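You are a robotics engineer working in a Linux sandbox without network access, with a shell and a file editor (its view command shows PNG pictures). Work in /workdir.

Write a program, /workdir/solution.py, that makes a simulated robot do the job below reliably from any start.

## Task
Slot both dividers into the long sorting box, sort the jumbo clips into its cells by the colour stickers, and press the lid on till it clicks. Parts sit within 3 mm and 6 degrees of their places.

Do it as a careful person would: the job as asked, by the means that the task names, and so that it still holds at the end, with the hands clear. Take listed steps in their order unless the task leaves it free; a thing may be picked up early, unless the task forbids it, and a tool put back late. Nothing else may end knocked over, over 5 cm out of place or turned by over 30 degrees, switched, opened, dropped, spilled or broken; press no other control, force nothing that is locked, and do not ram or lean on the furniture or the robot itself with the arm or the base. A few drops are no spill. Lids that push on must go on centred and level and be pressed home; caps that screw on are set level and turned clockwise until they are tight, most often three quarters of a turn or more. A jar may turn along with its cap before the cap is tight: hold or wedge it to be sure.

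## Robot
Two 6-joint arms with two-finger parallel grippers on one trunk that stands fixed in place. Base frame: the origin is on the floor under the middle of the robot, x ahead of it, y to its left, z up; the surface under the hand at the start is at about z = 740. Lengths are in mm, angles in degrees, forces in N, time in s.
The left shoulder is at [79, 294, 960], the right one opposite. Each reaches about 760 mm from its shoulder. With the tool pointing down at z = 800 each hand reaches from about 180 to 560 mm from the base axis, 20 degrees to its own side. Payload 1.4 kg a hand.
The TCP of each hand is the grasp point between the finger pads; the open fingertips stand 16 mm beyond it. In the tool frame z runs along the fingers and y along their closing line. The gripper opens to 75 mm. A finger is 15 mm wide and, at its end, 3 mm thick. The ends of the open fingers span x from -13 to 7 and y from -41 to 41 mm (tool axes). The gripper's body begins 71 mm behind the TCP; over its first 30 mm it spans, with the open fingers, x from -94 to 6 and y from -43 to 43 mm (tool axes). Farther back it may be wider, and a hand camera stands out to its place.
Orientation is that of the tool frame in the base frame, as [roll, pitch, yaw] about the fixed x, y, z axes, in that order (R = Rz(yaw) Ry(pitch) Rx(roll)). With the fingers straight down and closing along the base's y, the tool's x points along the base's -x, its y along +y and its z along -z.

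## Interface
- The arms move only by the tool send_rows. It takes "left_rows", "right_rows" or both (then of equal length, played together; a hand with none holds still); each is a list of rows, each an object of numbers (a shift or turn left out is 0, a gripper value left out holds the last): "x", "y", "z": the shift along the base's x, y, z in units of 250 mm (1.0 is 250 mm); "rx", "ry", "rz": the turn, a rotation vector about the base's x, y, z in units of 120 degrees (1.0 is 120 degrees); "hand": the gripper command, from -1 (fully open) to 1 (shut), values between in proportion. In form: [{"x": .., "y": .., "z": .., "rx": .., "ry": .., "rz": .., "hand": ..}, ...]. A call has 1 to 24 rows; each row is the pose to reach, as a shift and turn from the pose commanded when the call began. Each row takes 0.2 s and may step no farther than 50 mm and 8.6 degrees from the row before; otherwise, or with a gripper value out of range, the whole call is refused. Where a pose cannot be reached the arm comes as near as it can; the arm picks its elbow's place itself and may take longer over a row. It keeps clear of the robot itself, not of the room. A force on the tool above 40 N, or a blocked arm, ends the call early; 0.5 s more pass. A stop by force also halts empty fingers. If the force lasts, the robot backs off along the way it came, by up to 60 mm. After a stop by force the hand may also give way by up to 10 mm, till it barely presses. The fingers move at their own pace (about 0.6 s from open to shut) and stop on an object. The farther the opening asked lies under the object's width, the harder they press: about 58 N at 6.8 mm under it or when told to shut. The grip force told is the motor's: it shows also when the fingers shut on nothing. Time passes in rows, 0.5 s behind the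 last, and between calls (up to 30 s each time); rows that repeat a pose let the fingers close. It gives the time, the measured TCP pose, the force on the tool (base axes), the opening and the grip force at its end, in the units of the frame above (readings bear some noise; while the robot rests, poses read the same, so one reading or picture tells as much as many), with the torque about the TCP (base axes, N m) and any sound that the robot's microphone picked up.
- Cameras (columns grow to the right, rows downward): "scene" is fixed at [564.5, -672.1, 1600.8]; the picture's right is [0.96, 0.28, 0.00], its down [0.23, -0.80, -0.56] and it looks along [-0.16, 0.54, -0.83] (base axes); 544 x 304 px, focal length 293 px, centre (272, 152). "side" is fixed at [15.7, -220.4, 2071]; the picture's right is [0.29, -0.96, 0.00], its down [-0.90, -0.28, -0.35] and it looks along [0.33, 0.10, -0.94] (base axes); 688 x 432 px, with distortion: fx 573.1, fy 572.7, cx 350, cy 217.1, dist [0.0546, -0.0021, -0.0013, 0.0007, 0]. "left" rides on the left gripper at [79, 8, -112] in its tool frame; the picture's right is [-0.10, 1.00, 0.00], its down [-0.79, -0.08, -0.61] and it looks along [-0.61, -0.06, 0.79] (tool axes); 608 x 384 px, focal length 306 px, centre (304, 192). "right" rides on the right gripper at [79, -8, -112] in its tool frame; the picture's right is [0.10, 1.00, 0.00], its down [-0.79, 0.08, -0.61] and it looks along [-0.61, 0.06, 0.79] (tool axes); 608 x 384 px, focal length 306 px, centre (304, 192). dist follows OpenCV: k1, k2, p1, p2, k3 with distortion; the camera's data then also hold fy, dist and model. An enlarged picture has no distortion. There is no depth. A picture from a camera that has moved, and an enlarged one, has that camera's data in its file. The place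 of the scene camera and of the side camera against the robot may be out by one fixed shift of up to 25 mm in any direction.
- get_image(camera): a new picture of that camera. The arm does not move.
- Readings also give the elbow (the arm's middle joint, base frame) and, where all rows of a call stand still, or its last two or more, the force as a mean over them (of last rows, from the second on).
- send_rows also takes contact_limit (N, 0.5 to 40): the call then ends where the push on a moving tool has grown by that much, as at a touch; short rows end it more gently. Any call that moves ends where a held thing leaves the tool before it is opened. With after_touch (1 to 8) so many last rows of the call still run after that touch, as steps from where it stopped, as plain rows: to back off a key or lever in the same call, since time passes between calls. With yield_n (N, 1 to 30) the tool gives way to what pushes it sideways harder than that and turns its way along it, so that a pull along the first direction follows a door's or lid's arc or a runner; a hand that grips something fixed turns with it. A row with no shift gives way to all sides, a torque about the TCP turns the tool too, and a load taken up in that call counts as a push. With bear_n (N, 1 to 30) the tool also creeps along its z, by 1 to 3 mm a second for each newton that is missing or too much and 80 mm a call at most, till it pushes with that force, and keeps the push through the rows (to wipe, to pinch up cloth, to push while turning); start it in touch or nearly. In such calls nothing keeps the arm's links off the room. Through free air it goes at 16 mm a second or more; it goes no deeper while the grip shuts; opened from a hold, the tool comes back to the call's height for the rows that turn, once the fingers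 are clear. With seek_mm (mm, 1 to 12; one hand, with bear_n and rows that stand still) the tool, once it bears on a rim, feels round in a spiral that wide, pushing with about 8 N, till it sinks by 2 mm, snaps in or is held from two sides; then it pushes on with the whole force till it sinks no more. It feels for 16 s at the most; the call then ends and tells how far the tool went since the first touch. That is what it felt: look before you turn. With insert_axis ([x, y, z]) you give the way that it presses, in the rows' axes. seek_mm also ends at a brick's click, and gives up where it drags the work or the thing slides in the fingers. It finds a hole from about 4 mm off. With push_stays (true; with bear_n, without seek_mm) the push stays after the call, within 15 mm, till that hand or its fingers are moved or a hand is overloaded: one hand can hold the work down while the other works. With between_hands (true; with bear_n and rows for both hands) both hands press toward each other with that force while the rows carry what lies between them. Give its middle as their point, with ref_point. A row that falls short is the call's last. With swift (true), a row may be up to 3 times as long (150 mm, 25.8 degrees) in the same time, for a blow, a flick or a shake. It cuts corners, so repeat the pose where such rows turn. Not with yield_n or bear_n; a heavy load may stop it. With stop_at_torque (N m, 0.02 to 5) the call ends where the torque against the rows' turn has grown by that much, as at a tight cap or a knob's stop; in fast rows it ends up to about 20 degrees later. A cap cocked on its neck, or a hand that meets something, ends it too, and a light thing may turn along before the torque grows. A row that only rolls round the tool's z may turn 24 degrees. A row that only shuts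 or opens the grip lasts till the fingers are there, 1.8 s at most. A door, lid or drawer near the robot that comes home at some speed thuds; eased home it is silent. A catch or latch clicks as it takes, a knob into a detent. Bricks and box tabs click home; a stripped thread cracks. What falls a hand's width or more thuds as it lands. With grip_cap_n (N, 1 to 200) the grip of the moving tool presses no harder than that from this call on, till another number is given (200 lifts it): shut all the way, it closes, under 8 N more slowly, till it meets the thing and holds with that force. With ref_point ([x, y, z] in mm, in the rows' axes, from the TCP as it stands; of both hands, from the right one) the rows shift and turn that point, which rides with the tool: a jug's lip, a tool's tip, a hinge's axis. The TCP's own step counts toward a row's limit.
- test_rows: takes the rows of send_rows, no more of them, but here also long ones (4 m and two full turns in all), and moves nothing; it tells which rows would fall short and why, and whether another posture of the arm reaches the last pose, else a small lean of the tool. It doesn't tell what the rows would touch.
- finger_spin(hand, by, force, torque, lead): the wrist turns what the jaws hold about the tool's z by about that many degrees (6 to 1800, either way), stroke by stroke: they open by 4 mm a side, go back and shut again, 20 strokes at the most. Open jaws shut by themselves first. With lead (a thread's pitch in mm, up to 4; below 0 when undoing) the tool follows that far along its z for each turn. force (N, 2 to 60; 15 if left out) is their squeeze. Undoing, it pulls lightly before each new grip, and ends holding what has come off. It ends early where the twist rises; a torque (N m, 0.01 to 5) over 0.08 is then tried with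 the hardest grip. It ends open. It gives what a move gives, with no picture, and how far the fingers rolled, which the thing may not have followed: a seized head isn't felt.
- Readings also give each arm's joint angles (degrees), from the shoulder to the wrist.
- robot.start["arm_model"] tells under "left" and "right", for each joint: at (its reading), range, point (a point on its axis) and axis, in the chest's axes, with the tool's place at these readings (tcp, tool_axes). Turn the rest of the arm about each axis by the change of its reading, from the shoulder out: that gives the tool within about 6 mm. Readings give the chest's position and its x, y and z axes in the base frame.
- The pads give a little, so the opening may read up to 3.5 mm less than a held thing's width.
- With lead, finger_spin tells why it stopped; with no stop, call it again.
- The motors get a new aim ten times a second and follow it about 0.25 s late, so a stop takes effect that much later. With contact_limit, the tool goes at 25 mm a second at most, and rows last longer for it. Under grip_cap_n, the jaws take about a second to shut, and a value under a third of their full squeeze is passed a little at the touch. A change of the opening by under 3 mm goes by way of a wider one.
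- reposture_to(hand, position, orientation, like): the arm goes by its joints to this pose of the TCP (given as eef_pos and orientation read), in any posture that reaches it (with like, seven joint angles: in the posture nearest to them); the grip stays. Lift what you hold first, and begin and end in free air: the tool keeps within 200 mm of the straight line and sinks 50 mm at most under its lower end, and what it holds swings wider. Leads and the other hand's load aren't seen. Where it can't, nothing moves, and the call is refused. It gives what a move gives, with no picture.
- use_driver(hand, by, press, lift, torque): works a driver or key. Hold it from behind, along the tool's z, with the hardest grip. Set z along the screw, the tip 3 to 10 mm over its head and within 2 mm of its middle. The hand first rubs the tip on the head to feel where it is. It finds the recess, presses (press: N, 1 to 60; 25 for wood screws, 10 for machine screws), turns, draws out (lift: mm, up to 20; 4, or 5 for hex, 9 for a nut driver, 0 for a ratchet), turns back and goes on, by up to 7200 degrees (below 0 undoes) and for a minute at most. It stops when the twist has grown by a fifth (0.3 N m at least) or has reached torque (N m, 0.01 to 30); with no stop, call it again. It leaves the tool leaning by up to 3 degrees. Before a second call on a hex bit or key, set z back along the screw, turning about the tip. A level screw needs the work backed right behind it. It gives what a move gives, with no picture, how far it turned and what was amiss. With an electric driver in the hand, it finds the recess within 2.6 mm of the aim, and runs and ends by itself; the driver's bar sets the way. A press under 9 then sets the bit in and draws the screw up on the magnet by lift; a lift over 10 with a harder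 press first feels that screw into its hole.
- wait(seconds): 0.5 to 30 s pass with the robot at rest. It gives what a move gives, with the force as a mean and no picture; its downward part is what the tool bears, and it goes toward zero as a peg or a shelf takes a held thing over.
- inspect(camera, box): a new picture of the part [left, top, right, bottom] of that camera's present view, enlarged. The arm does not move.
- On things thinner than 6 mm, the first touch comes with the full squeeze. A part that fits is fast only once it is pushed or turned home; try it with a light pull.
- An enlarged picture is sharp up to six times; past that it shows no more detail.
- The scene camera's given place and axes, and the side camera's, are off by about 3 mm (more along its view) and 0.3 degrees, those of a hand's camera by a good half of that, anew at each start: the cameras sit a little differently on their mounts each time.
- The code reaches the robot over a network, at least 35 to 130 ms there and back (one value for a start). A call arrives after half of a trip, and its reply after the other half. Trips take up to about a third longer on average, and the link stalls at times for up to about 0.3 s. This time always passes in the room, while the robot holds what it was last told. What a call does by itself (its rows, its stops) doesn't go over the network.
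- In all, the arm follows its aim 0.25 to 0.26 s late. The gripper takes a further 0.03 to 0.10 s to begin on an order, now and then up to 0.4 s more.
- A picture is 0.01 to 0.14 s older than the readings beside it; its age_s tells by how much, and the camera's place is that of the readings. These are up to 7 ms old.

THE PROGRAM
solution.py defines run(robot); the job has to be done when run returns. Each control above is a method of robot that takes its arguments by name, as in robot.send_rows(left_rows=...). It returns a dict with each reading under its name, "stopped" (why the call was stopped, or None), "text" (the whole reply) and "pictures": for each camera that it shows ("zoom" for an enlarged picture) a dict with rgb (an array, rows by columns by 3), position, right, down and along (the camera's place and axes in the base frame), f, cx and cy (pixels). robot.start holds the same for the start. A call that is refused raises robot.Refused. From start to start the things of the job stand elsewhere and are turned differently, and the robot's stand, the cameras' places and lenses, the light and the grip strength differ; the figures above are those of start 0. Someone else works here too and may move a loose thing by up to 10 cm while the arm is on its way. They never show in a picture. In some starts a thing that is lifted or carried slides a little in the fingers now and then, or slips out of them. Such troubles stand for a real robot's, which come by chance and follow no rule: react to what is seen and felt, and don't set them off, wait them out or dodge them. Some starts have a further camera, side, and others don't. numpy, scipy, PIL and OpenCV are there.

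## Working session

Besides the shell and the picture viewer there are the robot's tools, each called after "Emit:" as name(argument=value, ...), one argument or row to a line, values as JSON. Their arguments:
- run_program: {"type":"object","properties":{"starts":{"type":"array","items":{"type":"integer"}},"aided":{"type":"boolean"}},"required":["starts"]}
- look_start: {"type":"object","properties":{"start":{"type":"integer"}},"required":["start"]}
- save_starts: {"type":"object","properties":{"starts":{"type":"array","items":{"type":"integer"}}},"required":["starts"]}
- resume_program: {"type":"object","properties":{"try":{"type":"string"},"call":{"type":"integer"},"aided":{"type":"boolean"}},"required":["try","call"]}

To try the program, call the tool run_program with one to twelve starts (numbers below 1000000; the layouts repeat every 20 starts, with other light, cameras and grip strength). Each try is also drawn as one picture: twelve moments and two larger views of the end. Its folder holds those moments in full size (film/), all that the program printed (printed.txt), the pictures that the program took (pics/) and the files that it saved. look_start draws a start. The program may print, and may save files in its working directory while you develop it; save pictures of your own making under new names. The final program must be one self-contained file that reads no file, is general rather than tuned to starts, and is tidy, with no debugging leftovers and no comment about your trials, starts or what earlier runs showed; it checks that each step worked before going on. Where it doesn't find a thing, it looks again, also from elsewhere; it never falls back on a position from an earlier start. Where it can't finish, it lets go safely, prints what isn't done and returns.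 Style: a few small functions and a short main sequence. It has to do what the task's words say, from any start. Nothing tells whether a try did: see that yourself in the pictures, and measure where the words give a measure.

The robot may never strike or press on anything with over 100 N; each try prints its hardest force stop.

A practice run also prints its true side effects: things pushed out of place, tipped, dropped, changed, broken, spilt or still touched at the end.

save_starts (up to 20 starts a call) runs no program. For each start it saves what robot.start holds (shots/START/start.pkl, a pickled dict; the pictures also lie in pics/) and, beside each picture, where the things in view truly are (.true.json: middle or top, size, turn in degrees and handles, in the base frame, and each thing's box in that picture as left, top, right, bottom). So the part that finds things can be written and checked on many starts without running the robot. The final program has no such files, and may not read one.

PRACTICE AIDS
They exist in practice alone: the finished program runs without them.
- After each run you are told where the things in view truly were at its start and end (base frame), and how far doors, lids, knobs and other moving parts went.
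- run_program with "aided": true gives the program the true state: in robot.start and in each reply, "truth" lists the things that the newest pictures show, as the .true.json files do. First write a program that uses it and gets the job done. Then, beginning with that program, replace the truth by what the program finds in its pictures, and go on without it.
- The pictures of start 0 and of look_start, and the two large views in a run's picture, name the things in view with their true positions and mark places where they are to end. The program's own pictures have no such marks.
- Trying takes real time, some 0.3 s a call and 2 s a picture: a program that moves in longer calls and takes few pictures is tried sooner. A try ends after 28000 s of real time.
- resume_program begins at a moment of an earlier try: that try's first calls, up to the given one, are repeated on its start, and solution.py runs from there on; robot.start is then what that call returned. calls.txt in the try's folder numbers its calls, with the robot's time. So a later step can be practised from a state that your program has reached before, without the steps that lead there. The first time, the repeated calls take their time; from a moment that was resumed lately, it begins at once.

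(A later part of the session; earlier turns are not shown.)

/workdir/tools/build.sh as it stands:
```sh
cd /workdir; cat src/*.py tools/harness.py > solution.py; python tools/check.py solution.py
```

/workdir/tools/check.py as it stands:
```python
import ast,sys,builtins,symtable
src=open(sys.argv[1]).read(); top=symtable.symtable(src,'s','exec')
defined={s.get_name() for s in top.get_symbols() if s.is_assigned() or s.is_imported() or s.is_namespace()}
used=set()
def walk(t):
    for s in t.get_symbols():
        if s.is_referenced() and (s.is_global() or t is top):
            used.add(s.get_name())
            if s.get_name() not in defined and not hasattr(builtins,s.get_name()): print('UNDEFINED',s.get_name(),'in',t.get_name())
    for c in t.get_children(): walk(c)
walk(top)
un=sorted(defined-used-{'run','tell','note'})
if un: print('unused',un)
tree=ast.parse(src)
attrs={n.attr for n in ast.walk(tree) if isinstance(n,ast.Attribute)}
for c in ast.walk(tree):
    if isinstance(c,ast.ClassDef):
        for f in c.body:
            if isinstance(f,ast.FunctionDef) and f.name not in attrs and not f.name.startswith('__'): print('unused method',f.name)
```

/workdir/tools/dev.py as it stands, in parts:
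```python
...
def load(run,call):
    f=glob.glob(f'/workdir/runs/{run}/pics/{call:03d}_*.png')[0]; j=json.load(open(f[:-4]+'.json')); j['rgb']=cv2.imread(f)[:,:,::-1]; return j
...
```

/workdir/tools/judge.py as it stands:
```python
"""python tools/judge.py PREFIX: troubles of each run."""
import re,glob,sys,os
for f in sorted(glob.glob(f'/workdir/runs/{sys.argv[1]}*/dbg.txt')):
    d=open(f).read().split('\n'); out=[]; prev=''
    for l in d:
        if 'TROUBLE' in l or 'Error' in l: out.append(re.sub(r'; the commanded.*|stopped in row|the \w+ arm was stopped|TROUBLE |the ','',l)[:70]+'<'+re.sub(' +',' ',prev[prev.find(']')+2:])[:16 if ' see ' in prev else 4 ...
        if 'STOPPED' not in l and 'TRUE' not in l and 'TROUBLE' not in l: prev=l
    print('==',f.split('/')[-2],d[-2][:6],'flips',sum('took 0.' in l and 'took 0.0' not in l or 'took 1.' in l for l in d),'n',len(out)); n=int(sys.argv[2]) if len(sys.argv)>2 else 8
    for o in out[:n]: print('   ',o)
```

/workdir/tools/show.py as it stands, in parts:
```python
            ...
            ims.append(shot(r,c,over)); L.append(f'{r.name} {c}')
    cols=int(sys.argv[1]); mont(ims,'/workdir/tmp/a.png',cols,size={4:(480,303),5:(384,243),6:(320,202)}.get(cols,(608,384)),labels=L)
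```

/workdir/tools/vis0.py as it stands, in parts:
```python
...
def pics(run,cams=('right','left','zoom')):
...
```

Emit:
run_program(
  starts=[241,242,246,247,249,251,254,256,258,259],
)

```text
start 241: the program ran to its end; ended at 652 s after 501 calls; force stops 0; side effects: none; picture: runs/025_start241/film.png
truly, at the start (base frame, mm): long sorting box middle [510.0, -255.0, 750.0], turned 34.0 degrees; box divider middle [379.0, -335.0, 755.0], turned -94.0 degrees; box divider middle [375.0, -385.0, 755.0], turned -94.0 degrees; jumbo clip middle [392.0, 37.0, 751.0], turned -87.0 degrees; jumbo clip middle [405.0, -46.0, 751.0], turned 84.0 degrees; jumbo clip middle [439.0, 42.0, 751.0], turned -78.0 degrees; jumbo clip middle [451.0, -42.0, 751.0], turned 114.0 degrees; jumbo clip middle [481.0, 45.0, 751.0], turned -71.0 degrees; jumbo clip middle [492.0, -37.0, 751.0], turned 84.0 degrees; jumbo clip middle [526.0, 50.0, 751.0], turned 99.0 degrees; jumbo clip middle [540.0, -30.0, 751.0], turned -92.0 degrees; jumbo clip middle [573.0, 57.0, 751.0], turned -91.0 degrees; jumbo clip middle [583.0, -27.0, 751.0], turned -91.0 degrees; long box lid middle [469.0, -531.0, 744.0], turned -121.0 degrees; slotted block middle [377.0, -360.0, 747.0], turned -94.0 degrees; ribbed sorting mat middle [488.0, 5.0, 745.0], turned -83.0 degrees
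truly, at the end (base frame, mm): long sorting box middle [505.0, -250.0, 750.0], turned 33.0 degrees; box divider middle [530.0, -234.0, 751.0], turned -147.0 degrees; box divider middle [480.0, -267.0, 751.0], turned -147.0 degrees; jumbo clip middle [564.0, -228.0, 743.0], turned -130.0 degrees; jumbo clip middle [460.0, -290.0, 743.0], turned 27.0 degrees; jumbo clip middle [499.0, -238.0, 743.0], turned -142.0 degrees; jumbo clip middle [514.0, -259.0, 743.0], turned 36.0 degrees; jumbo clip middle [552.0, -210.0, 743.0], turned -149.0 degrees; jumbo clip middle [560.0, -227.0, 744.0], turned 22.0 degrees; jumbo clip middle [511.0, -263.0, 744.0], turned 35.0 degrees; jumbo clip middle [499.0, -242.0, 744.0], turned -138.0 degrees; jumbo clip middle [464.0, -297.0, 744.0], turned -144.0 degrees; jumbo clip middle [545.0, -207.0, 744.0], turned -154.0 degrees; long box lid middle [505.0, -250.0, 758.0], turned -147.0 degrees; slotted block middle [377.0, -358.0, 747.0], turned -94.0 degrees
The dividers are in, the clips are sorted and the lid has clicked on.

start 242: the program ran to its end; ended at 729 s after 565 calls; force stops 0; side effects: none; picture: runs/025_start242/film.png
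truly, at the start (base frame, mm): long sorting box middle [273.0, -147.0, 750.0], turned 52.0 degrees; box divider middle [315.0, -279.0, 755.0], turned -85.0 degrees; box divider middle [319.0, -329.0, 755.0], turned -85.0 degrees; jumbo clip middle [251.0, 118.0, 751.0], turned -88.0 degrees; jumbo clip middle [249.0, 34.0, 751.0], turned 105.0 degrees; jumbo clip middle [293.0, 114.0, 751.0], turned -80.0 degrees; jumbo clip middle [291.0, 31.0, 751.0], turned 75.0 degrees; jumbo clip middle [339.0, 111.0, 751.0], turned 89.0 degrees; jumbo clip middle [339.0, 31.0, 751.0], turned -101.0 degrees; jumbo clip middle [386.0, 110.0, 751.0], turned -101.0 degrees; jumbo clip middle [381.0, 26.0, 751.0], turned -101.0 degrees; long box lid middle [273.0, -483.0, 744.0], turned 86.0 degrees; ribbed sorting mat middle [294.0, 73.0, 745.0], turned -92.0 degrees; slotted block middle [317.0, -304.0, 747.0], turned -85.0 degrees; sorting chart middle [573.0, -120.0, 873.0], turned -89.0 degrees
truly, at the end (base frame, mm): long sorting box middle [271.0, -141.0, 750.0], turned 53.0 degrees; box divider middle [289.0, -118.0, 751.0], turned -126.0 degrees; box divider middle [253.0, -166.0, 751.0], turned 53.0 degrees; jumbo clip middle [317.0, -100.0, 744.0], turned -121.0 degrees; jumbo clip middle [240.0, -195.0, 744.0], turned 53.0 degrees; jumbo clip middle [259.0, -129.0, 743.0], turned -126.0 degrees; jumbo clip middle [281.0, -150.0, 743.0], turned 54.0 degrees; jumbo clip middle [299.0, -85.0, 744.0], turned -126.0 degrees; jumbo clip middle [319.0, -100.0, 743.0], turned 55.0 degrees; jumbo clip middle [282.0, -146.0, 744.0], turned 53.0 degrees; jumbo clip middle [266.0, -138.0, 743.0], turned -126.0 degrees; jumbo clip middle [247.0, -201.0, 743.0], turned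 -126.0 degrees; jumbo clip middle [298.0, -86.0, 743.0], turned -130.0 degrees; long box lid middle [271.0, -141.0, 758.0], turned -127.0 degrees; slotted block middle [317.0, -304.0, 747.0], turned -85.0 degrees; inner lead USB-A plug middle [570.0, -682.0, 754.0], turned 90.0 degrees
The dividers are in, the clips are sorted and the lid has clicked on.

start 246: the program ran to its end; ended at 724 s after 557 calls; force stops 0; side effects: none; picture: runs/025_start246/film.png
truly, at the start (base frame, mm): long sorting box middle [516.0, -179.0, 750.0], turned -137.0 degrees; box divider middle [437.0, -327.0, 755.0], turned -113.0 degrees; box divider middle [418.0, -373.0, 755.0], turned -113.0 degrees; jumbo clip middle [416.0, 101.0, 751.0], turned -99.0 degrees; jumbo clip middle [411.0, 17.0, 751.0], turned 71.0 degrees; jumbo clip middle [463.0, 95.0, 751.0], turned -90.0 degrees; jumbo clip middle [456.0, 11.0, 751.0], turned 102.0 degrees; jumbo clip middle [505.0, 89.0, 751.0], turned -83.0 degrees; jumbo clip middle [498.0, 7.0, 751.0], turned 72.0 degrees; jumbo clip middle [550.0, 85.0, 751.0], turned 87.0 degrees; jumbo clip middle [546.0, 4.0, 751.0], turned -104.0 degrees; jumbo clip middle [597.0, 82.0, 751.0], turned -103.0 degrees; jumbo clip middle [589.0, -3.0, 751.0], turned -104.0 degrees; long box lid middle [577.0, -385.0, 744.0], turned -83.0 degrees; slotted block middle [428.0, -350.0, 747.0], turned -113.0 degrees; ribbed sorting mat middle [503.0, 49.0, 745.0], turned -95.0 degrees
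truly, at the end (base frame, mm): long sorting box middle [511.0, -174.0, 750.0], turned -137.0 degrees; box divider middle [489.0, -193.0, 751.0], turned -137.0 degrees; box divider middle [533.0, -153.0, 751.0], turned -138.0 degrees; jumbo clip middle [460.0, -204.0, 744.0], turned -137.0 degrees; jumbo clip middle [547.0, -124.0, 743.0], turned 44.0 degrees; jumbo clip middle [519.0, -182.0, 743.0], turned -148.0 degrees; jumbo clip middle [502.0, -164.0, 743.0], turned 46.0 degrees; jumbo clip middle [474.0, -222.0, 743.0], turned -125.0 degrees; jumbo clip middle [459.0, -205.0, 743.0], turned 42.0 degrees; jumbo clip middle [501.0, -160.0, 744.0], turned 39.0 degrees; jumbo clip middle [521.0, -181.0, 744.0], turned -127.0 degrees; jumbo clip middle [547.0, -122.0, 744.0], turned 33.0 degrees; jumbo clip middle [475.0, -224.0, 744.0], turned -134.0 degrees; long box lid middle [511.0, -174.0, 758.0], turned 43.0 degrees; slotted block middle [427.0, -351.0, 747.0], turned -113.0 degrees
The dividers are in, the clips are sorted and the lid has clicked on.

start 247: the program ran to its end; ended at 608 s after 482 calls; force stops 0; side effects: none; picture: runs/025_start247/film.png
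truly, at the start (base frame, mm): long sorting box middle [367.0, -241.0, 750.0], turned 25.0 degrees; box divider middle [284.0, -387.0, 755.0], turned -66.0 degrees; box divider middle [304.0, -433.0, 755.0], turned -66.0 degrees; jumbo clip middle [298.0, 34.0, 751.0], turned -95.0 degrees; jumbo clip middle [299.0, -51.0, 751.0], turned 76.0 degrees; jumbo clip middle [344.0, 31.0, 751.0], turned -86.0 degrees; jumbo clip middle [344.0, -53.0, 751.0], turned 106.0 degrees; jumbo clip middle [387.0, 28.0, 751.0], turned -79.0 degrees; jumbo clip middle [386.0, -54.0, 751.0], turned 76.0 degrees; jumbo clip middle [432.0, 27.0, 751.0], turned 91.0 degrees; jumbo clip middle [434.0, -54.0, 751.0], turned -100.0 degrees; jumbo clip middle [480.0, 27.0, 751.0], turned -99.0 degrees; jumbo clip middle [477.0, -57.0, 751.0], turned -99.0 degrees; long box lid middle [380.0, -427.0, 744.0], turned 90.0 degrees; ribbed sorting mat middle [388.0, -12.0, 745.0], turned -91.0 degrees; slotted block middle [294.0, -410.0, 747.0], turned -66.0 degrees
truly, at the end (base frame, mm): long sorting box middle [367.0, -241.0, 750.0], turned 25.0 degrees; box divider middle [394.0, -228.0, 751.0], turned 25.0 degrees; box divider middle [340.0, -254.0, 751.0], turned 25.0 degrees; jumbo clip middle [426.0, -225.0, 743.0], turned -147.0 degrees; jumbo clip middle [317.0, -279.0, 743.0], turned 34.0 degrees; jumbo clip middle [362.0, -230.0, 743.0], turned -156.0 degrees; jumbo clip middle [370.0, -247.0, 744.0], turned 28.0 degrees; jumbo clip middle [416.0, -206.0, 743.0], turned -157.0 degrees; jumbo clip middle [425.0, -224.0, 744.0], turned 21.0 degrees; jumbo clip middle [372.0, -250.0, 743.0], turned 27.0 degrees; jumbo clip middle [364.0, -229.0, 744.0], turned -155.0 degrees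; jumbo clip middle [318.0, -276.0, 744.0], turned -154.0 degrees; jumbo clip middle [413.0, -204.0, 744.0], turned -158.0 degrees; long box lid middle [367.0, -240.0, 759.0], turned -155.0 degrees; slotted block middle [294.0, -410.0, 747.0], turned -66.0 degrees
The dividers are in, the clips are sorted and the lid has clicked on.

start 249: the program ran to its end; ended at 777 s after 548 calls; force stops 0; side effects: none; picture: runs/025_start249/film.png
truly, at the start (base frame, mm): long sorting box middle [403.0, -57.0, 750.0], turned 85.0 degrees; box divider middle [299.0, -201.0, 755.0], turned -85.0 degrees; box divider middle [304.0, -251.0, 755.0], turned -85.0 degrees; jumbo clip middle [260.0, 250.0, 751.0], turned -98.0 degrees; jumbo clip middle [255.0, 165.0, 751.0], turned 72.0 degrees; jumbo clip middle [306.0, 245.0, 751.0], turned -90.0 degrees; jumbo clip middle [300.0, 160.0, 751.0], turned 103.0 degrees; jumbo clip middle [348.0, 239.0, 751.0], turned -83.0 degrees; jumbo clip middle [342.0, 156.0, 751.0], turned 73.0 degrees; jumbo clip middle [393.0, 235.0, 751.0], turned 87.0 degrees; jumbo clip middle [390.0, 154.0, 751.0], turned -103.0 degrees; jumbo clip middle [441.0, 232.0, 751.0], turned -103.0 degrees; jumbo clip middle [433.0, 148.0, 751.0], turned -103.0 degrees; long box lid middle [405.0, -313.0, 744.0], turned -74.0 degrees; slotted block middle [301.0, -225.0, 747.0], turned -85.0 degrees; ribbed sorting mat middle [347.0, 198.0, 745.0], turned -95.0 degrees
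truly, at the end (base frame, mm): long sorting box middle [396.0, -56.0, 750.0], turned 88.0 degrees; box divider middle [397.0, -26.0, 751.0], turned -92.0 degrees; box divider middle [394.0, -85.0, 751.0], turned 88.0 degrees; jumbo clip middle [410.0, 3.0, 744.0], turned 88.0 degrees; jumbo clip middle [407.0, -117.0, 743.0], turned 79.0 degrees; jumbo clip middle [385.0, -56.0, 744.0], turned -88.0 degrees; jumbo clip middle [412.0, -56.0, 743.0], turned 87.0 degrees; jumbo clip middle [383.0, 8.0, 743.0], turned -101.0 degrees; jumbo clip middle [411.0, 1.0, 743.0], turned 91.0 degrees; jumbo clip middle [409.0, -53.0, 744.0], turned 87.0 degrees; jumbo clip middle [385.0, -55.0, 743.0], turned -89.0 degrees; jumbo clip middle [405.0, -116.0, 744.0], turned 94.0 degrees; jumbo clip middle [434.0, 148.0, 755.0], turned -104.0 degrees; long box lid middle [405.0, -313.0, 744.0], turned -74.0 degrees; slotted block middle [301.0, -225.0, 747.0], turned -85.0 degrees; ribbed sorting mat middle [347.0, 198.0, 745.0], turned -95.0 degrees
Not done: clips, lid (not every clip could be found and picked up).

start 251: the program ran to its end; ended at 847 s after 581 calls; force stops 0; side effects: none; picture: runs/025_start251/film.png
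truly, at the start (base frame, mm): long sorting box middle [449.0, -132.0, 750.0], turned 109.0 degrees; box divider middle [360.0, -302.0, 755.0], turned -84.0 degrees; box divider middle [365.0, -351.0, 755.0], turned -84.0 degrees; jumbo clip middle [373.0, 154.0, 751.0], turned -94.0 degrees; jumbo clip middle [376.0, 69.0, 751.0], turned 77.0 degrees; jumbo clip middle [420.0, 153.0, 751.0], turned -85.0 degrees; jumbo clip middle [421.0, 68.0, 751.0], turned 107.0 degrees; jumbo clip middle [462.0, 150.0, 751.0], turned -78.0 degrees; jumbo clip middle [463.0, 68.0, 751.0], turned 77.0 degrees; jumbo clip middle [508.0, 150.0, 751.0], turned 92.0 degrees; jumbo clip middle [511.0, 69.0, 751.0], turned -99.0 degrees; jumbo clip middle [555.0, 151.0, 751.0], turned -98.0 degrees; jumbo clip middle [554.0, 67.0, 751.0], turned -98.0 degrees; long box lid middle [457.0, -361.0, 744.0], turned 83.0 degrees; slotted block middle [362.0, -326.0, 747.0], turned -84.0 degrees; ribbed sorting mat middle [464.0, 110.0, 745.0], turned -90.0 degrees
truly, at the end (base frame, mm): long sorting box middle [441.0, -134.0, 750.0], turned 110.0 degrees; box divider middle [431.0, -106.0, 751.0], turned -70.0 degrees; box divider middle [452.0, -162.0, 751.0], turned -70.0 degrees; jumbo clip middle [434.0, -73.0, 744.0], turned -72.0 degrees; jumbo clip middle [475.0, -186.0, 743.0], turned -70.0 degrees; jumbo clip middle [430.0, -135.0, 744.0], turned -69.0 degrees; jumbo clip middle [455.0, -127.0, 743.0], turned -79.0 degrees; jumbo clip middle [409.0, -81.0, 743.0], turned -70.0 degrees; jumbo clip middle [432.0, -73.0, 743.0], turned 110.0 degrees; jumbo clip middle [451.0, -126.0, 744.0], turned 109.0 degrees; jumbo clip middle [430.0, -137.0, 743.0], turned -68.0 degrees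; jumbo clip middle [372.0, 77.0, 755.0], turned 77.0 degrees; jumbo clip middle [410.0, -83.0, 744.0], turned -70.0 degrees; long box lid middle [457.0, -361.0, 744.0], turned 83.0 degrees; slotted block middle [362.0, -325.0, 747.0], turned -84.0 degrees
Not done: clips, lid (not every clip could be found and picked up).

start 254: the program ran to its end; ended at 706 s after 540 calls; force stops 0; side effects: none; picture: runs/025_start254/film.png
truly, at the start (base frame, mm): long sorting box middle [457.0, -159.0, 750.0], turned -86.0 degrees; box divider middle [375.0, -241.0, 755.0], turned -80.0 degrees; box divider middle [384.0, -290.0, 755.0], turned -80.0 degrees; jumbo clip middle [316.0, 121.0, 751.0], turned -73.0 degrees; jumbo clip middle [348.0, 43.0, 751.0], turned 97.0 degrees; jumbo clip middle [361.0, 136.0, 751.0], turned -65.0 degrees; jumbo clip middle [391.0, 57.0, 751.0], turned 128.0 degrees; jumbo clip middle [401.0, 149.0, 751.0], turned -57.0 degrees; jumbo clip middle [431.0, 71.0, 751.0], turned 98.0 degrees; jumbo clip middle [444.0, 164.0, 751.0], turned 113.0 degrees; jumbo clip middle [475.0, 90.0, 751.0], turned -78.0 degrees; jumbo clip middle [488.0, 182.0, 751.0], turned -78.0 degrees; jumbo clip middle [517.0, 102.0, 751.0], turned -78.0 degrees; long box lid middle [514.0, -436.0, 744.0], turned 105.0 degrees; ribbed sorting mat middle [417.0, 111.0, 745.0], turned -69.0 degrees; slotted block middle [379.0, -265.0, 747.0], turned -80.0 degrees
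truly, at the end (base frame, mm): long sorting box middle [446.0, -157.0, 750.0], turned -85.0 degrees; box divider middle [449.0, -187.0, 751.0], turned -85.0 degrees; box divider middle [443.0, -127.0, 751.0], turned 95.0 degrees; jumbo clip middle [442.0, -216.0, 743.0], turned -84.0 degrees; jumbo clip middle [428.0, -99.0, 743.0], turned 96.0 degrees; jumbo clip middle [460.0, -155.0, 743.0], turned -85.0 degrees; jumbo clip middle [439.0, -158.0, 743.0], turned 96.0 degrees; jumbo clip middle [469.0, -214.0, 743.0], turned -85.0 degrees; jumbo clip middle [443.0, -216.0, 744.0], turned 98.0 degrees; jumbo clip middle [428.0, -158.0, 743.0], turned 96.0 degrees; jumbo clip middle [456.0, -157.0, 744.0], turned -85.0 degrees; jumbo clip middle [427.0, -99.0, 744.0], turned -86.0 degrees; jumbo clip middle [461.0, -215.0, 744.0], turned -85.0 degrees; long box lid middle [446.0, -157.0, 758.0], turned -85.0 degrees; slotted block middle [379.0, -265.0, 747.0], turned -80.0 degrees; ribbed sorting mat middle [418.0, 112.0, 745.0], turned -70.0 degrees
The dividers are in, the clips are sorted and the lid has clicked on.

start 256: the program ran to its end; ended at 819 s after 590 calls; force stops 0; side effects: none; picture: runs/025_start256/film.png
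truly, at the start (base frame, mm): long sorting box middle [468.0, -142.0, 750.0], turned -104.0 degrees; box divider middle [491.0, -308.0, 755.0], turned -83.0 degrees; box divider middle [497.0, -358.0, 755.0], turned -83.0 degrees; jumbo clip middle [359.0, 120.0, 751.0], turned -79.0 degrees; jumbo clip middle [383.0, 39.0, 751.0], turned 92.0 degrees; jumbo clip middle [404.0, 131.0, 751.0], turned -70.0 degrees; jumbo clip middle [427.0, 49.0, 751.0], turned 122.0 degrees; jumbo clip middle [446.0, 139.0, 751.0], turned -63.0 degrees; jumbo clip middle [468.0, 60.0, 751.0], turned 92.0 degrees; jumbo clip middle [490.0, 151.0, 751.0], turned 107.0 degrees; jumbo clip middle [514.0, 74.0, 751.0], turned -84.0 degrees; jumbo clip middle [535.0, 164.0, 751.0], turned -83.0 degrees; jumbo clip middle [556.0, 82.0, 751.0], turned -83.0 degrees; long box lid middle [468.0, -456.0, 744.0], turned -2.0 degrees; ribbed sorting mat middle [458.0, 101.0, 745.0], turned -75.0 degrees; slotted block middle [494.0, -333.0, 747.0], turned -83.0 degrees
truly, at the end (base frame, mm): long sorting box middle [473.0, -143.0, 750.0], turned -103.0 degrees; box divider middle [466.0, -172.0, 751.0], turned -104.0 degrees; box divider middle [480.0, -113.0, 751.0], turned -103.0 degrees; jumbo clip middle [449.0, -199.0, 743.0], turned -102.0 degrees; jumbo clip middle [474.0, -81.0, 743.0], turned 77.0 degrees; jumbo clip middle [486.0, -144.0, 743.0], turned -103.0 degrees; jumbo clip middle [462.0, -140.0, 743.0], turned 75.0 degrees; jumbo clip middle [469.0, -201.0, 743.0], turned -102.0 degrees; jumbo clip middle [449.0, -197.0, 744.0], turned 77.0 degrees; jumbo clip middle [475.0, -201.0, 744.0], turned 77.0 degrees; jumbo clip middle [487.0, -143.0, 744.0], turned -91.0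 degrees; jumbo clip middle [470.0, -81.0, 744.0], turned -102.0 degrees; jumbo clip middle [478.0, -201.0, 745.0], turned -103.0 degrees; long box lid middle [468.0, -456.0, 744.0], turned -2.0 degrees; slotted block middle [494.0, -332.0, 747.0], turned -83.0 degrees
Not done: clips, lid (not every clip could be found and picked up).

start 258: the program ran to its end; ended at 722 s after 552 calls; force stops 0; side effects: none; picture: runs/025_start258/film.png
truly, at the start (base frame, mm): long sorting box middle [507.0, -144.0, 750.0], turned -70.0 degrees; box divider middle [425.0, -289.0, 755.0], turned -98.0 degrees; box divider middle [418.0, -338.0, 755.0], turned -98.0 degrees; jumbo clip middle [356.0, 137.0, 751.0], turned -98.0 degrees; jumbo clip middle [352.0, 52.0, 751.0], turned 72.0 degrees; jumbo clip middle [403.0, 132.0, 751.0], turned -90.0 degrees; jumbo clip middle [397.0, 47.0, 751.0], turned 103.0 degrees; jumbo clip middle [445.0, 126.0, 751.0], turned -83.0 degrees; jumbo clip middle [439.0, 43.0, 751.0], turned 73.0 degrees; jumbo clip middle [490.0, 122.0, 751.0], turned 87.0 degrees; jumbo clip middle [487.0, 41.0, 751.0], turned -103.0 degrees; jumbo clip middle [538.0, 119.0, 751.0], turned -103.0 degrees; jumbo clip middle [530.0, 35.0, 751.0], turned -103.0 degrees; long box lid middle [518.0, -396.0, 744.0], turned -83.0 degrees; ribbed sorting mat middle [444.0, 85.0, 745.0], turned -94.0 degrees; slotted block middle [422.0, -313.0, 747.0], turned -98.0 degrees
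truly, at the end (base frame, mm): long sorting box middle [505.0, -146.0, 750.0], turned -69.0 degrees; box divider middle [515.0, -174.0, 751.0], turned 112.0 degrees; box divider middle [493.0, -118.0, 751.0], turned -68.0 degrees; jumbo clip middle [512.0, -207.0, 744.0], turned 116.0 degrees; jumbo clip middle [476.0, -97.0, 743.0], turned -61.0 degrees; jumbo clip middle [523.0, -142.0, 743.0], turned 111.0 degrees; jumbo clip middle [498.0, -148.0, 743.0], turned -69.0 degrees; jumbo clip middle [540.0, -199.0, 743.0], turned 116.0 degrees; jumbo clip middle [519.0, -205.0, 743.0], turned -66.0 degrees; jumbo clip middle [488.0, -151.0, 744.0], turned -67.0 degrees; jumbo clip middle [511.0, -143.0, 743.0], turned 112.0 degrees; jumbo clip middle [473.0, -96.0, 744.0], turned 99.0 degrees; jumbo clip middle [537.0, -198.0, 744.0], turned 110.0 degrees; long box lid middle [505.0, -146.0, 758.0], turned -69.0 degrees; slotted block middle [422.0, -313.0, 747.0], turned -98.0 degrees
The dividers are in, the clips are sorted and the lid has clicked on.

start 259: the program ran to its end; ended at 636 s after 471 calls; force stops 0; side effects: none; picture: runs/025_start259/film.png
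truly, at the start (base frame, mm): long sorting box middle [328.0, -114.0, 750.0], turned 171.0 degrees; box divider middle [265.0, -274.0, 755.0], turned -66.0 degrees; box divider middle [285.0, -320.0, 755.0], turned -66.0 degrees; jumbo clip middle [255.0, 170.0, 751.0], turned -88.0 degrees; jumbo clip middle [267.0, 86.0, 751.0], turned 83.0 degrees; jumbo clip middle [302.0, 173.0, 751.0], turned -79.0 degrees; jumbo clip middle [312.0, 90.0, 751.0], turned 113.0 degrees; jumbo clip middle [344.0, 176.0, 751.0], turned -72.0 degrees; jumbo clip middle [354.0, 93.0, 751.0], turned 83.0 degrees; jumbo clip middle [389.0, 180.0, 751.0], turned 98.0 degrees; jumbo clip middle [401.0, 100.0, 751.0], turned -93.0 degrees; jumbo clip middle [437.0, 186.0, 751.0], turned -92.0 degrees; jumbo clip middle [444.0, 101.0, 751.0], turned -92.0 degrees; long box lid middle [393.0, -299.0, 744.0], turned 89.0 degrees; ribbed sorting mat middle [351.0, 135.0, 745.0], turned -84.0 degrees; slotted block middle [275.0, -296.0, 747.0], turned -66.0 degrees
truly, at the end (base frame, mm): long sorting box middle [327.0, -116.0, 750.0], turned 172.0 degrees; box divider middle [297.0, -112.0, 751.0], turned -8.0 degrees; box divider middle [357.0, -121.0, 751.0], turned -8.0 degrees; jumbo clip middle [271.0, -96.0, 744.0], turned -9.0 degrees; jumbo clip middle [390.0, -111.0, 743.0], turned 3.0 degrees; jumbo clip middle [325.0, -130.0, 744.0], turned -6.0 degrees; jumbo clip middle [328.0, -104.0, 743.0], turned -16.0 degrees; jumbo clip middle [267.0, -119.0, 743.0], turned -9.0 degrees; jumbo clip middle [269.0, -95.0, 743.0], turned -26.0 degrees; jumbo clip middle [329.0, -105.0, 744.0], turned 171.0 degrees; jumbo clip middle [324.0, -129.0, 743.0], turned -8.0 degrees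; jumbo clip middle [384.0, -116.0, 744.0], turned -13.0 degrees; jumbo clip middle [267.0, -124.0, 744.0], turned -11.0 degrees; long box lid middle [327.0, -116.0, 758.0], turned -8.0 degrees; slotted block middle [274.0, -296.0, 747.0], turned -66.0 degrees; ribbed sorting mat middle [351.0, 135.0, 745.0], turned -84.0 degrees
The dividers are in, the clips are sorted and the lid has clicked on.
```

```bash
cd /workdir && cp solution.py tmp/final_025.py && sh tools/build.sh; ls runs/025_start249; head -c 600 runs/025_start249/calls.txt
```

```text
unused ['_sys']
calls.txt
film
film.png
pics
printed.txt
solution.py
1 0.1 s inspect
2 0.3 s inspect
3 1.4 s send_rows
4 3.4 s send_rows
5 6.3 s send_rows
6 6.4 s inspect
7 8.9 s send_rows
8 9.0 s inspect
9 11.4 s send_rows
10 11.5 s inspect
11 14.0 s send_rows
12 14.2 s inspect
13 16.9 s send_rows
14 17.0 s inspect
15 19.8 s send_rows
16 20.0 s inspect
17 22.5 s send_rows
18 22.7 s inspect
19 25.4 s send_rows
20 25.6 s inspect
21 28.3 s send_rows
22 28.4 s inspect
23 31.4 s send_rows
24 31.5 s inspect
25 34.9 s send_rows
26 35.1 s inspect
27 37.2 s send_rows
28 37.4 s inspect
29 37.5 s inspect
30 37.7 s inspect
31 39.9 s send_rows
32 40.0 s inspect
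33 40.2 s i
```

Emit:
run_program(
  starts=[249,251,256],
  aided=true,
)

```text
start 249: the program ran to its end; ended at 675 s after 485 calls; force stops 0; side effects: none; picture: runs/026_start249/film.png
truly, at the start (base frame, mm): long sorting box middle [403.0, -57.0, 750.0], turned 85.0 degrees; box divider middle [299.0, -201.0, 755.0], turned -85.0 degrees; box divider middle [304.0, -251.0, 755.0], turned -85.0 degrees; jumbo clip middle [260.0, 250.0, 751.0], turned -98.0 degrees; jumbo clip middle [255.0, 165.0, 751.0], turned 72.0 degrees; jumbo clip middle [306.0, 245.0, 751.0], turned -90.0 degrees; jumbo clip middle [300.0, 160.0, 751.0], turned 103.0 degrees; jumbo clip middle [348.0, 239.0, 751.0], turned -83.0 degrees; jumbo clip middle [342.0, 156.0, 751.0], turned 73.0 degrees; jumbo clip middle [393.0, 235.0, 751.0], turned 87.0 degrees; jumbo clip middle [390.0, 154.0, 751.0], turned -103.0 degrees; jumbo clip middle [441.0, 232.0, 751.0], turned -103.0 degrees; jumbo clip middle [433.0, 148.0, 751.0], turned -103.0 degrees; long box lid middle [405.0, -313.0, 744.0], turned -74.0 degrees; slotted block middle [301.0, -225.0, 747.0], turned -85.0 degrees; ribbed sorting mat middle [347.0, 198.0, 745.0], turned -95.0 degrees
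truly, at the end (base frame, mm): long sorting box middle [397.0, -55.0, 750.0], turned 87.0 degrees; box divider middle [399.0, -25.0, 751.0], turned -94.0 degrees; box divider middle [396.0, -84.0, 751.0], turned 86.0 degrees; jumbo clip middle [407.0, 0.0, 744.0], turned 87.0 degrees; jumbo clip middle [410.0, -117.0, 743.0], turned 89.0 degrees; jumbo clip middle [391.0, -50.0, 744.0], turned -93.0 degrees; jumbo clip middle [406.0, -54.0, 743.0], turned 84.0 degrees; jumbo clip middle [386.0, 7.0, 744.0], turned -92.0 degrees; jumbo clip middle [411.0, 0.0, 743.0], turned 98.0 degrees; jumbo clip middle [415.0, -56.0, 744.0], turned 89.0 degrees; jumbo clip middle [389.0, -53.0, 743.0], turned -89.0 degrees; jumbo clip middle [402.0, -115.0, 744.0], turned 87.0 degrees; jumbo clip middle [393.0, 6.0, 743.0], turned -99.0 degrees; long box lid middle [398.0, -54.0, 759.0], turned 87.0 degrees; slotted block middle [302.0, -226.0, 747.0], turned -85.0 degrees; ribbed sorting mat middle [347.0, 198.0, 745.0], turned -95.0 degrees
The dividers are in, the clips are sorted and the lid has clicked on.

start 251: the program ran to its end; ended at 722 s after 507 calls; force stops 0; side effects: none; picture: runs/026_start251/film.png
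truly, at the start (base frame, mm): long sorting box middle [449.0, -132.0, 750.0], turned 109.0 degrees; box divider middle [360.0, -302.0, 755.0], turned -84.0 degrees; box divider middle [365.0, -351.0, 755.0], turned -84.0 degrees; jumbo clip middle [373.0, 154.0, 751.0], turned -94.0 degrees; jumbo clip middle [376.0, 69.0, 751.0], turned 77.0 degrees; jumbo clip middle [420.0, 153.0, 751.0], turned -85.0 degrees; jumbo clip middle [421.0, 68.0, 751.0], turned 107.0 degrees; jumbo clip middle [462.0, 150.0, 751.0], turned -78.0 degrees; jumbo clip middle [463.0, 68.0, 751.0], turned 77.0 degrees; jumbo clip middle [508.0, 150.0, 751.0], turned 92.0 degrees; jumbo clip middle [511.0, 69.0, 751.0], turned -99.0 degrees; jumbo clip middle [555.0, 151.0, 751.0], turned -98.0 degrees; jumbo clip middle [554.0, 67.0, 751.0], turned -98.0 degrees; long box lid middle [457.0, -361.0, 744.0], turned 83.0 degrees; slotted block middle [362.0, -326.0, 747.0], turned -84.0 degrees; ribbed sorting mat middle [464.0, 110.0, 745.0], turned -90.0 degrees
truly, at the end (base frame, mm): long sorting box middle [445.0, -132.0, 750.0], turned 110.0 degrees; box divider middle [435.0, -104.0, 751.0], turned -69.0 degrees; box divider middle [456.0, -160.0, 751.0], turned -69.0 degrees; jumbo clip middle [435.0, -71.0, 744.0], turned -71.0 degrees; jumbo clip middle [482.0, -183.0, 743.0], turned -65.0 degrees; jumbo clip middle [433.0, -136.0, 743.0], turned -78.0 degrees; jumbo clip middle [452.0, -127.0, 743.0], turned 114.0 degrees; jumbo clip middle [408.0, -83.0, 743.0], turned -70.0 degrees; jumbo clip middle [436.0, -71.0, 743.0], turned 108.0 degrees; jumbo clip middle [452.0, -131.0, 744.0], turned 110.0 degrees; jumbo clip middle [443.0, -137.0, 747.0], turned -71.0 degrees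; jumbo clip middle [482.0, -178.0, 744.0], turned -69.0 degrees; jumbo clip middle [416.0, -79.0, 744.0], turned -70.0 degrees; long box lid middle [445.0, -131.0, 759.0], turned -70.0 degrees; slotted block middle [362.0, -325.0, 747.0], turned -84.0 degrees
The dividers are in, the clips are sorted and the lid has clicked on.

start 256: the program ran to its end; ended at 746 s after 547 calls; force stops 0; side effects: none; picture: runs/026_start256/film.png
truly, at the start (base frame, mm): long sorting box middle [468.0, -142.0, 750.0], turned -104.0 degrees; box divider middle [491.0, -308.0, 755.0], turned -83.0 degrees; box divider middle [497.0, -358.0, 755.0], turned -83.0 degrees; jumbo clip middle [359.0, 120.0, 751.0], turned -79.0 degrees; jumbo clip middle [383.0, 39.0, 751.0], turned 92.0 degrees; jumbo clip middle [404.0, 131.0, 751.0], turned -70.0 degrees; jumbo clip middle [427.0, 49.0, 751.0], turned 122.0 degrees; jumbo clip middle [446.0, 139.0, 751.0], turned -63.0 degrees; jumbo clip middle [468.0, 60.0, 751.0], turned 92.0 degrees; jumbo clip middle [490.0, 151.0, 751.0], turned 107.0 degrees; jumbo clip middle [514.0, 74.0, 751.0], turned -84.0 degrees; jumbo clip middle [535.0, 164.0, 751.0], turned -83.0 degrees; jumbo clip middle [556.0, 82.0, 751.0], turned -83.0 degrees; long box lid middle [468.0, -456.0, 744.0], turned -2.0 degrees; ribbed sorting mat middle [458.0, 101.0, 745.0], turned -75.0 degrees; slotted block middle [494.0, -333.0, 747.0], turned -83.0 degrees
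truly, at the end (base frame, mm): long sorting box middle [472.0, -139.0, 750.0], turned -107.0 degrees; box divider middle [464.0, -167.0, 751.0], turned -107.0 degrees; box divider middle [481.0, -111.0, 751.0], turned -106.0 degrees; jumbo clip middle [440.0, -191.0, 743.0], turned -106.0 degrees; jumbo clip middle [478.0, -77.0, 743.0], turned 78.0 degrees; jumbo clip middle [488.0, -146.0, 743.0], turned -106.0 degrees; jumbo clip middle [458.0, -134.0, 743.0], turned 73.0 degrees; jumbo clip middle [470.0, -201.0, 743.0], turned -104.0 degrees; jumbo clip middle [444.0, -192.0, 744.0], turned 71.0 degrees; jumbo clip middle [455.0, -135.0, 744.0], turned 76.0 degrees; jumbo clip middle [486.0, -139.0, 744.0], turned -93.0 degrees; jumbo clip middle [471.0, -79.0, 744.0], turned -107.0 degrees; jumbo clip middle [473.0, -200.0, 744.0], turned -107.0 degrees; long box lid middle [472.0, -139.0, 758.0], turned 73.0 degrees; slotted block middle [494.0, -332.0, 747.0], turned -83.0 degrees
The dividers are in, the clips are sorted and the lid has clicked on.
```

```bash
cd /workdir; python tools/judge.py 026; cat runs/025_start249/pics/100_*.json | head -c 700; cat > tools/near.py <<'E'
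"""python tools/near.py RUN x y [r]: pictures whose axis hits the table near x,y"""
import sys,glob,json,numpy as np
o=[]
for f in sorted(glob.glob(f'/workdir/runs/{sys.argv[1]}/pics/*.json')):
    if 'true' in f: continue
    j=json.load(open(f)); p,a,r,d=(np.array(j[k]) for k in ('position','along','right','down'))
    ray=a+r*(304-j['cx'])/j['f']+d*(192-j['cy'])/j['f']; h=p+ray*(750-p[2])/ray[2]
    if np.hypot(*(h[:2]-[float(x) for x in sys.argv[2:4]]))<(float(sys.argv[4]) if len(sys.argv)>4 else 30): o.append('%s(z%d)'%(f.split('/')[-1][:3],p[2]))
print(' '.join(o))
E
echo; python tools/near.py 025_start249 433 148; python tools/near.py 025_start251 555 151;  python tools/near.py 025_start251 372 77; python tools/near.py 025_start256 490 151
```

```text
== 026_start249 [481]  flips 3 n 0
== 026_start251 [502]  flips 0 n 1
    [472] set_lid lid does not go over rim<LID 0.89 [ 0.22 -0.65 -1.46 0.22 -1.16 -2.68
== 026_start256 [543]  flips 1 n 0

164(z1093) 296(z883) 298(z859) 301(z848)
428(z877) 430(z857) 432(z844) 434(z846)
157(z1088) 183(z885) 185(z861) 188(z854) 190(z853) 386(z875) 387(z875) 397(z872) 452(z884) 454(z864) 457(z856)
000(z1116) 144(z1092) 376(z887) 378(z857) 381(z849)cat: 'runs/025_start249/pics/100_*.json': No such file or directory
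```

```bash
cd /workdir && cat > tools/pics.py <<'E'
"""python tools/pics.py COLS SCALE RUN a b [RUN a b ..]: raw pictures of calls a..b -> tmp/a.png"""
import sys,glob,cv2,numpy as np
n,k=int(sys.argv[1]),float(sys.argv[2]); A=sys.argv[3:]; ims=[]
for run,a,b in zip(A[::3],A[1::3],A[2::3]):
    for c in range(int(a),int(b)+1):
        for f in glob.glob(f'/workdir/runs/{run}/pics/{c:03d}_*.png'):
            im=cv2.resize(cv2.imread(f),(int(608*k),int(384*k)),interpolation=cv2.INTER_AREA); cv2.putText(im,f'{run[9:]} {c}',(3,14),0,.5,(0,255,255),1); ims.append(im)
ims+=[ims[0]*0]*(-len(ims)%n)
cv2.imwrite('/workdir/tmp/a.png',np.vstack([np.hstack(ims[i:i+n]) for i in range(0,len(ims),n)]))
E
sed -n '426,452p' runs/025_start249/calls.txt | tr '\n' ';'; rm -f tmp/a.png; python tools/pics.py 3 .7 025_start249 428 450
```

```text
426 577.1 s inspect;427 580.0 s send_rows;428 580.1 s inspect;429 583.1 s send_rows;430 583.2 s inspect;431 585.8 s send_rows;432 586.0 s inspect;433 589.0 s send_rows;434 589.2 s inspect;435 592.6 s send_rows;436 592.8 s inspect;437 596.2 s send_rows;438 596.3 s inspect;439 597.9 s inspect;440 599.5 s inspect;441 601.0 s inspect;442 604.2 s send_rows;443 604.4 s inspect;444 607.4 s send_rows;445 607.5 s inspect;446 610.8 s send_rows;447 610.9 s inspect;448 614.3 s send_rows;449 614.4 s inspect;450 618.7 s send_rows;451 618.8 s inspect;452 621.7 s send_rows;
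```

View /workdir/tmp/a.png

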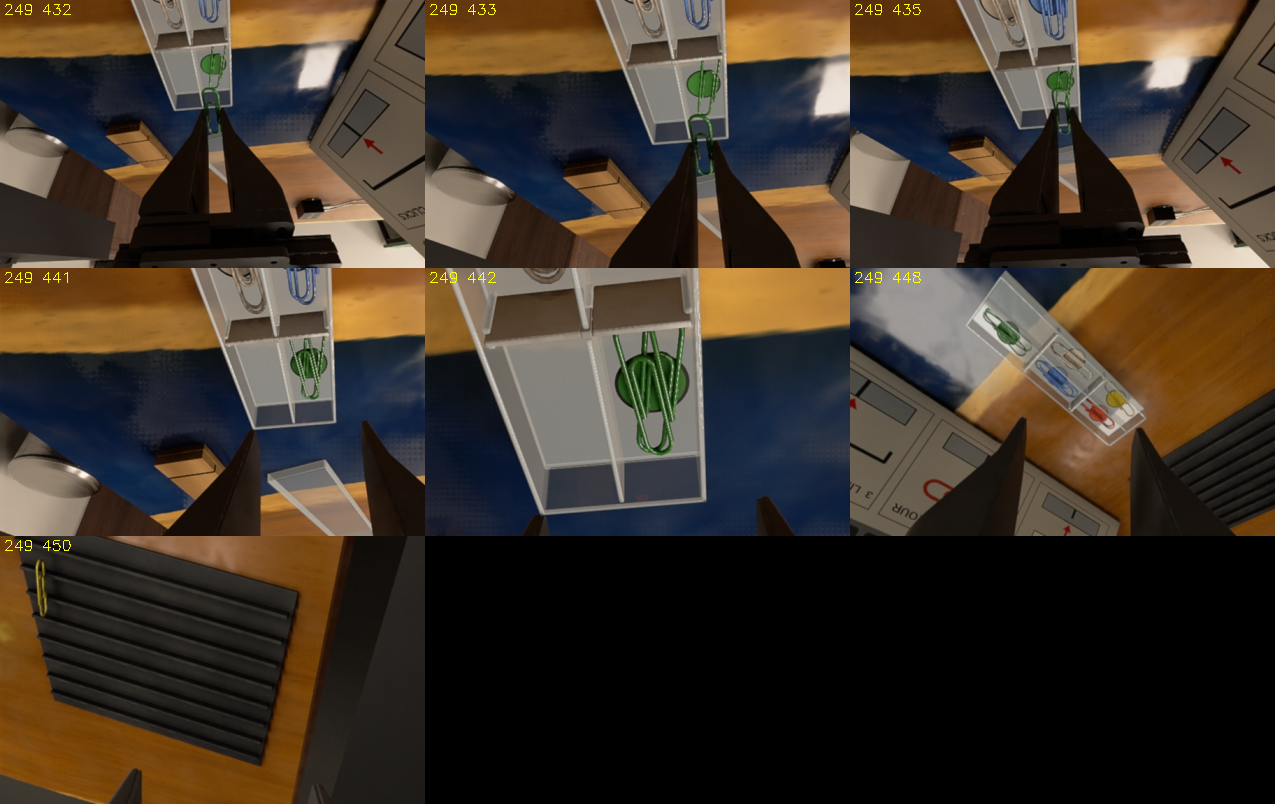

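```bash
cd /workdir && ls runs/025_start249/pics | grep png | cut -c1-3 | sed -n '/^29[0-9]/,/^32/p' | tr '\n' ' '; echo; sed -n '280,305p' runs/025_start249/calls.txt | tr '\n' ';'; wc -l runs/025_start249/calls.txt;  rm -f tmp/a.png; python tools/pics.py 4 .52 025_start249 296 312 025_start251 183 200 025_start251 452 470
```

```text
293 294 296 298 301 308 310 312 315 321 
280 375.8 s send_rows;281 377.7 s send_rows;282 377.8 s inspect;283 378.1 s inspect;284 380.2 s send_rows;285 380.4 s inspect;286 382.8 s send_rows;287 382.9 s inspect;288 385.1 s send_rows;289 385.3 s inspect;290 386.4 s send_rows;291 387.3 s send_rows;292 388.7 s send_rows;293 390.1 s send_rows;294 391.2 s send_rows;295 391.4 s inspect;296 391.6 s inspect;297 396.3 s send_rows;298 396.5 s inspect;299 398.3 s send_rows;300 398.5 s inspect;301 400.7 s send_rows;302 400.9 s inspect;303 403.3 s send_rows;304 403.6 s inspect;305 405.4 s send_rows;548 runs/025_start249/calls.txt
```

View /workdir/tmp/a.png

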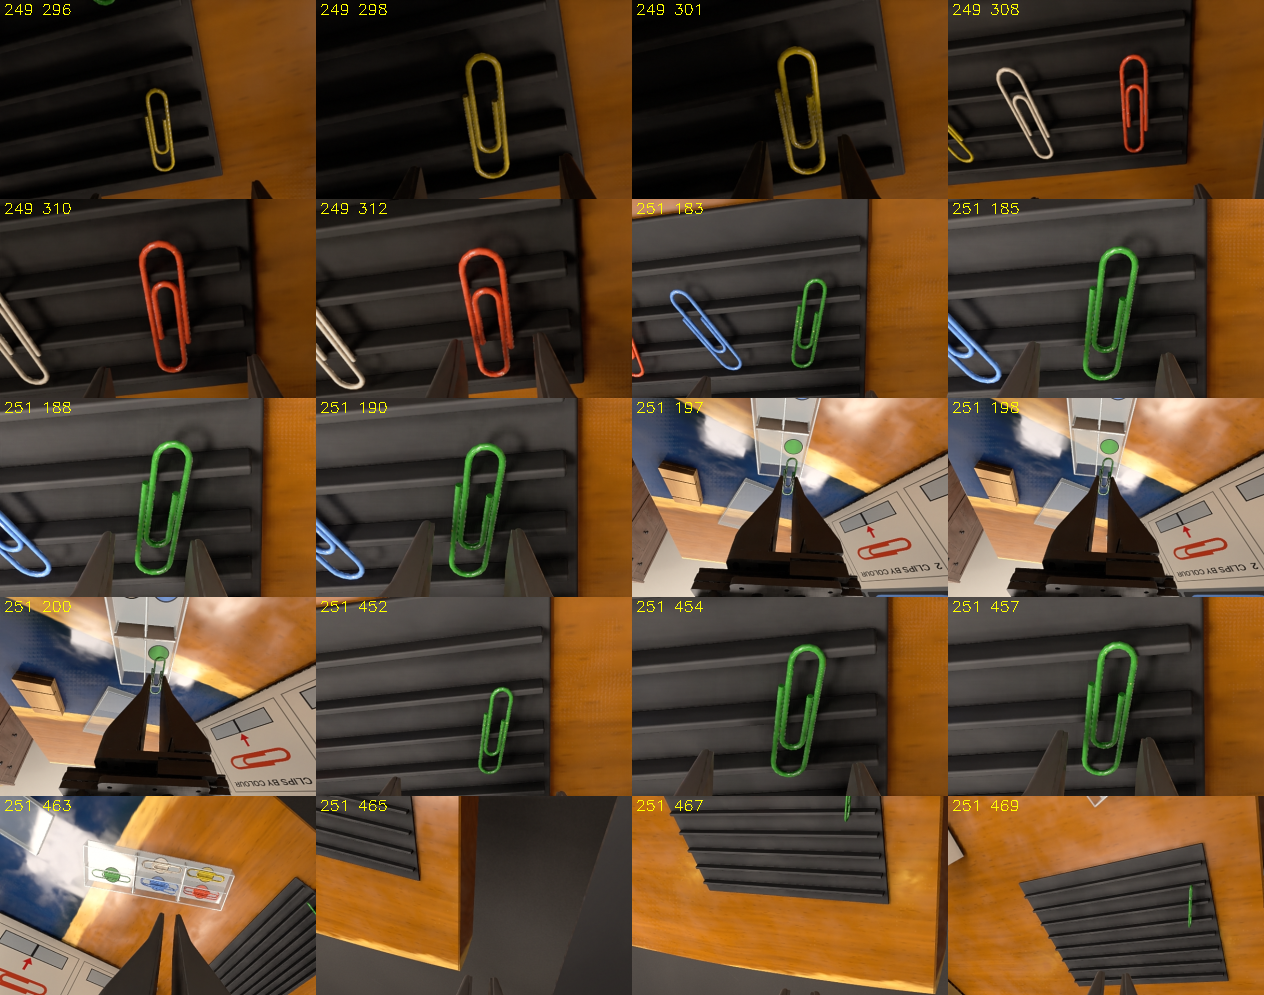

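```bash
cd /workdir && python - <<'E'
import glob,os
for run,pics in (('025_start249',(301,308)),('025_start251',(457,463)),('025_start256',(376,381))):
    L=[l.split() for l in open(f'runs/{run}/calls.txt')]
    I=[int(l[0]) for l in L if l[3] in('inspect','get_image')]
    P=sorted({int(os.path.basename(f).split('_')[0]) for f in glob.glob(f'runs/{run}/pics/*.png')}-{0})
    m=dict(zip(P,I)); print(run,len(I),len(P),[' '.join(l) for l in L[m[pics[0]]-1:m[pics[1]]]])
E
grep -h -B1 -A3 STOPPED runs/02[2-6]*/dbg.txt | cut -c1-250 | head -40; grep -h "took [01]\." runs/02[0-6]*/dbg.txt | awk '{printf "%s/%s ",$3,$4}'
```

```text
025_start249 255 255 ['263 345.7 s inspect', '264 347.5 s send_rows', '265 349.1 s send_rows', '266 350.5 s send_rows', '267 352.1 s send_rows', '268 356.8 s send_rows', '269 358.9 s send_rows', '270 359.0 s inspect']
025_start251 274 274 ['411 566.0 s inspect', '412 567.8 s send_rows', '413 569.5 s send_rows', '414 570.8 s send_rows', '415 572.6 s send_rows', '416 575.3 s send_rows', '417 575.4 s inspect']
025_start256 249 249 ['336 421.1 s inspect', '337 423.5 s send_rows', '338 423.6 s inspect', '339 425.9 s send_rows', '340 425.9 s inspect']
[187] took 10.00 9.30
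[189] STOPPED stopped in row 8 (right hand): the held thing left the tool; the commanded pose is now the measured one
[189] SOUND heard: thud
[189] TROUBLE drop_clip the right arm was stopped: stopped in row 8 (right hand): the held thing left the tool; the commanded pose is now the measured one
[190] TROUBLE drop_clip the right hand has no hold
--
[490] TROUBLE set_lid the right hand has no hold
[491] STOPPED stopped in row 1 (right hand): the held thing left the tool; the commanded pose is now the measured one
[491] TROUBLE put_on the right arm was stopped: stopped in row 1 (right hand): the held thing left the tool; the commanded pose is now the measured one
[496] find lid 0.95 [ 402.26 -307.87  746.11    0.36    0.61  106.56]
[498] see lid 1.00 [-1.91  3.03 -0.61 -0.39 -0.35  0.06] 745.50
--
[334] short 5.90
[335] STOPPED stopped in row 1 (left hand): the held thing left the tool; the commanded pose is now the measured one
[335] TROUBLE the left arm was stopped: stopped in row 1 (left hand): the held thing left the tool; the commanded pose is now the measured one
[339] miss [-0.05  0.77  8.88]
[345] see clip 1.00 [-6.46  8.77 -4.22  0.03 -0.04 -1.15] 745.78
--
[153] short 5.34
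[154] STOPPED stopped in row 1 (right hand): the held thing left the tool; the commanded pose is now the measured one
[154] took 0.40 52.70
[157] see box 0.72 [-3.12  0.01 -1.53  0.01  0.56 -0.81] 739.77
[158] see box 0.71 [ 0.09 -0.19 -1.82 -0.1   0.56  0.03] 739.48
1.00/20.70 0.90/34.30 0.40/51.70 0.70/52.10 0.40/58.20 0.90/30.20 0.70/42.80 0.70/50.40 0.60/51.80 0.80/52.00 1.20/34.20 0.90/52.10 0.50/34.10 0.40/60.00 0.50/55.70 0.80/37.80 0.70/41.50 0.50/36.40 0.60/52.00 1.20/28.00 0.70/31.70 0.70/51.70 0.60/53.90 0.80/37.10 0.50/58.30 0.70/57.60 0.80/46.90 0.80/32.30 0.80/39.10 0.40/52.70 0.80/35.40 0.70/58.00 0.50/58.70 0.70/46.40 0.90/42.70 0.70/59.80 0.60/52.50 0.50/51.80 0.60/33.30 0.80/49.10 0.50/42.10 
```

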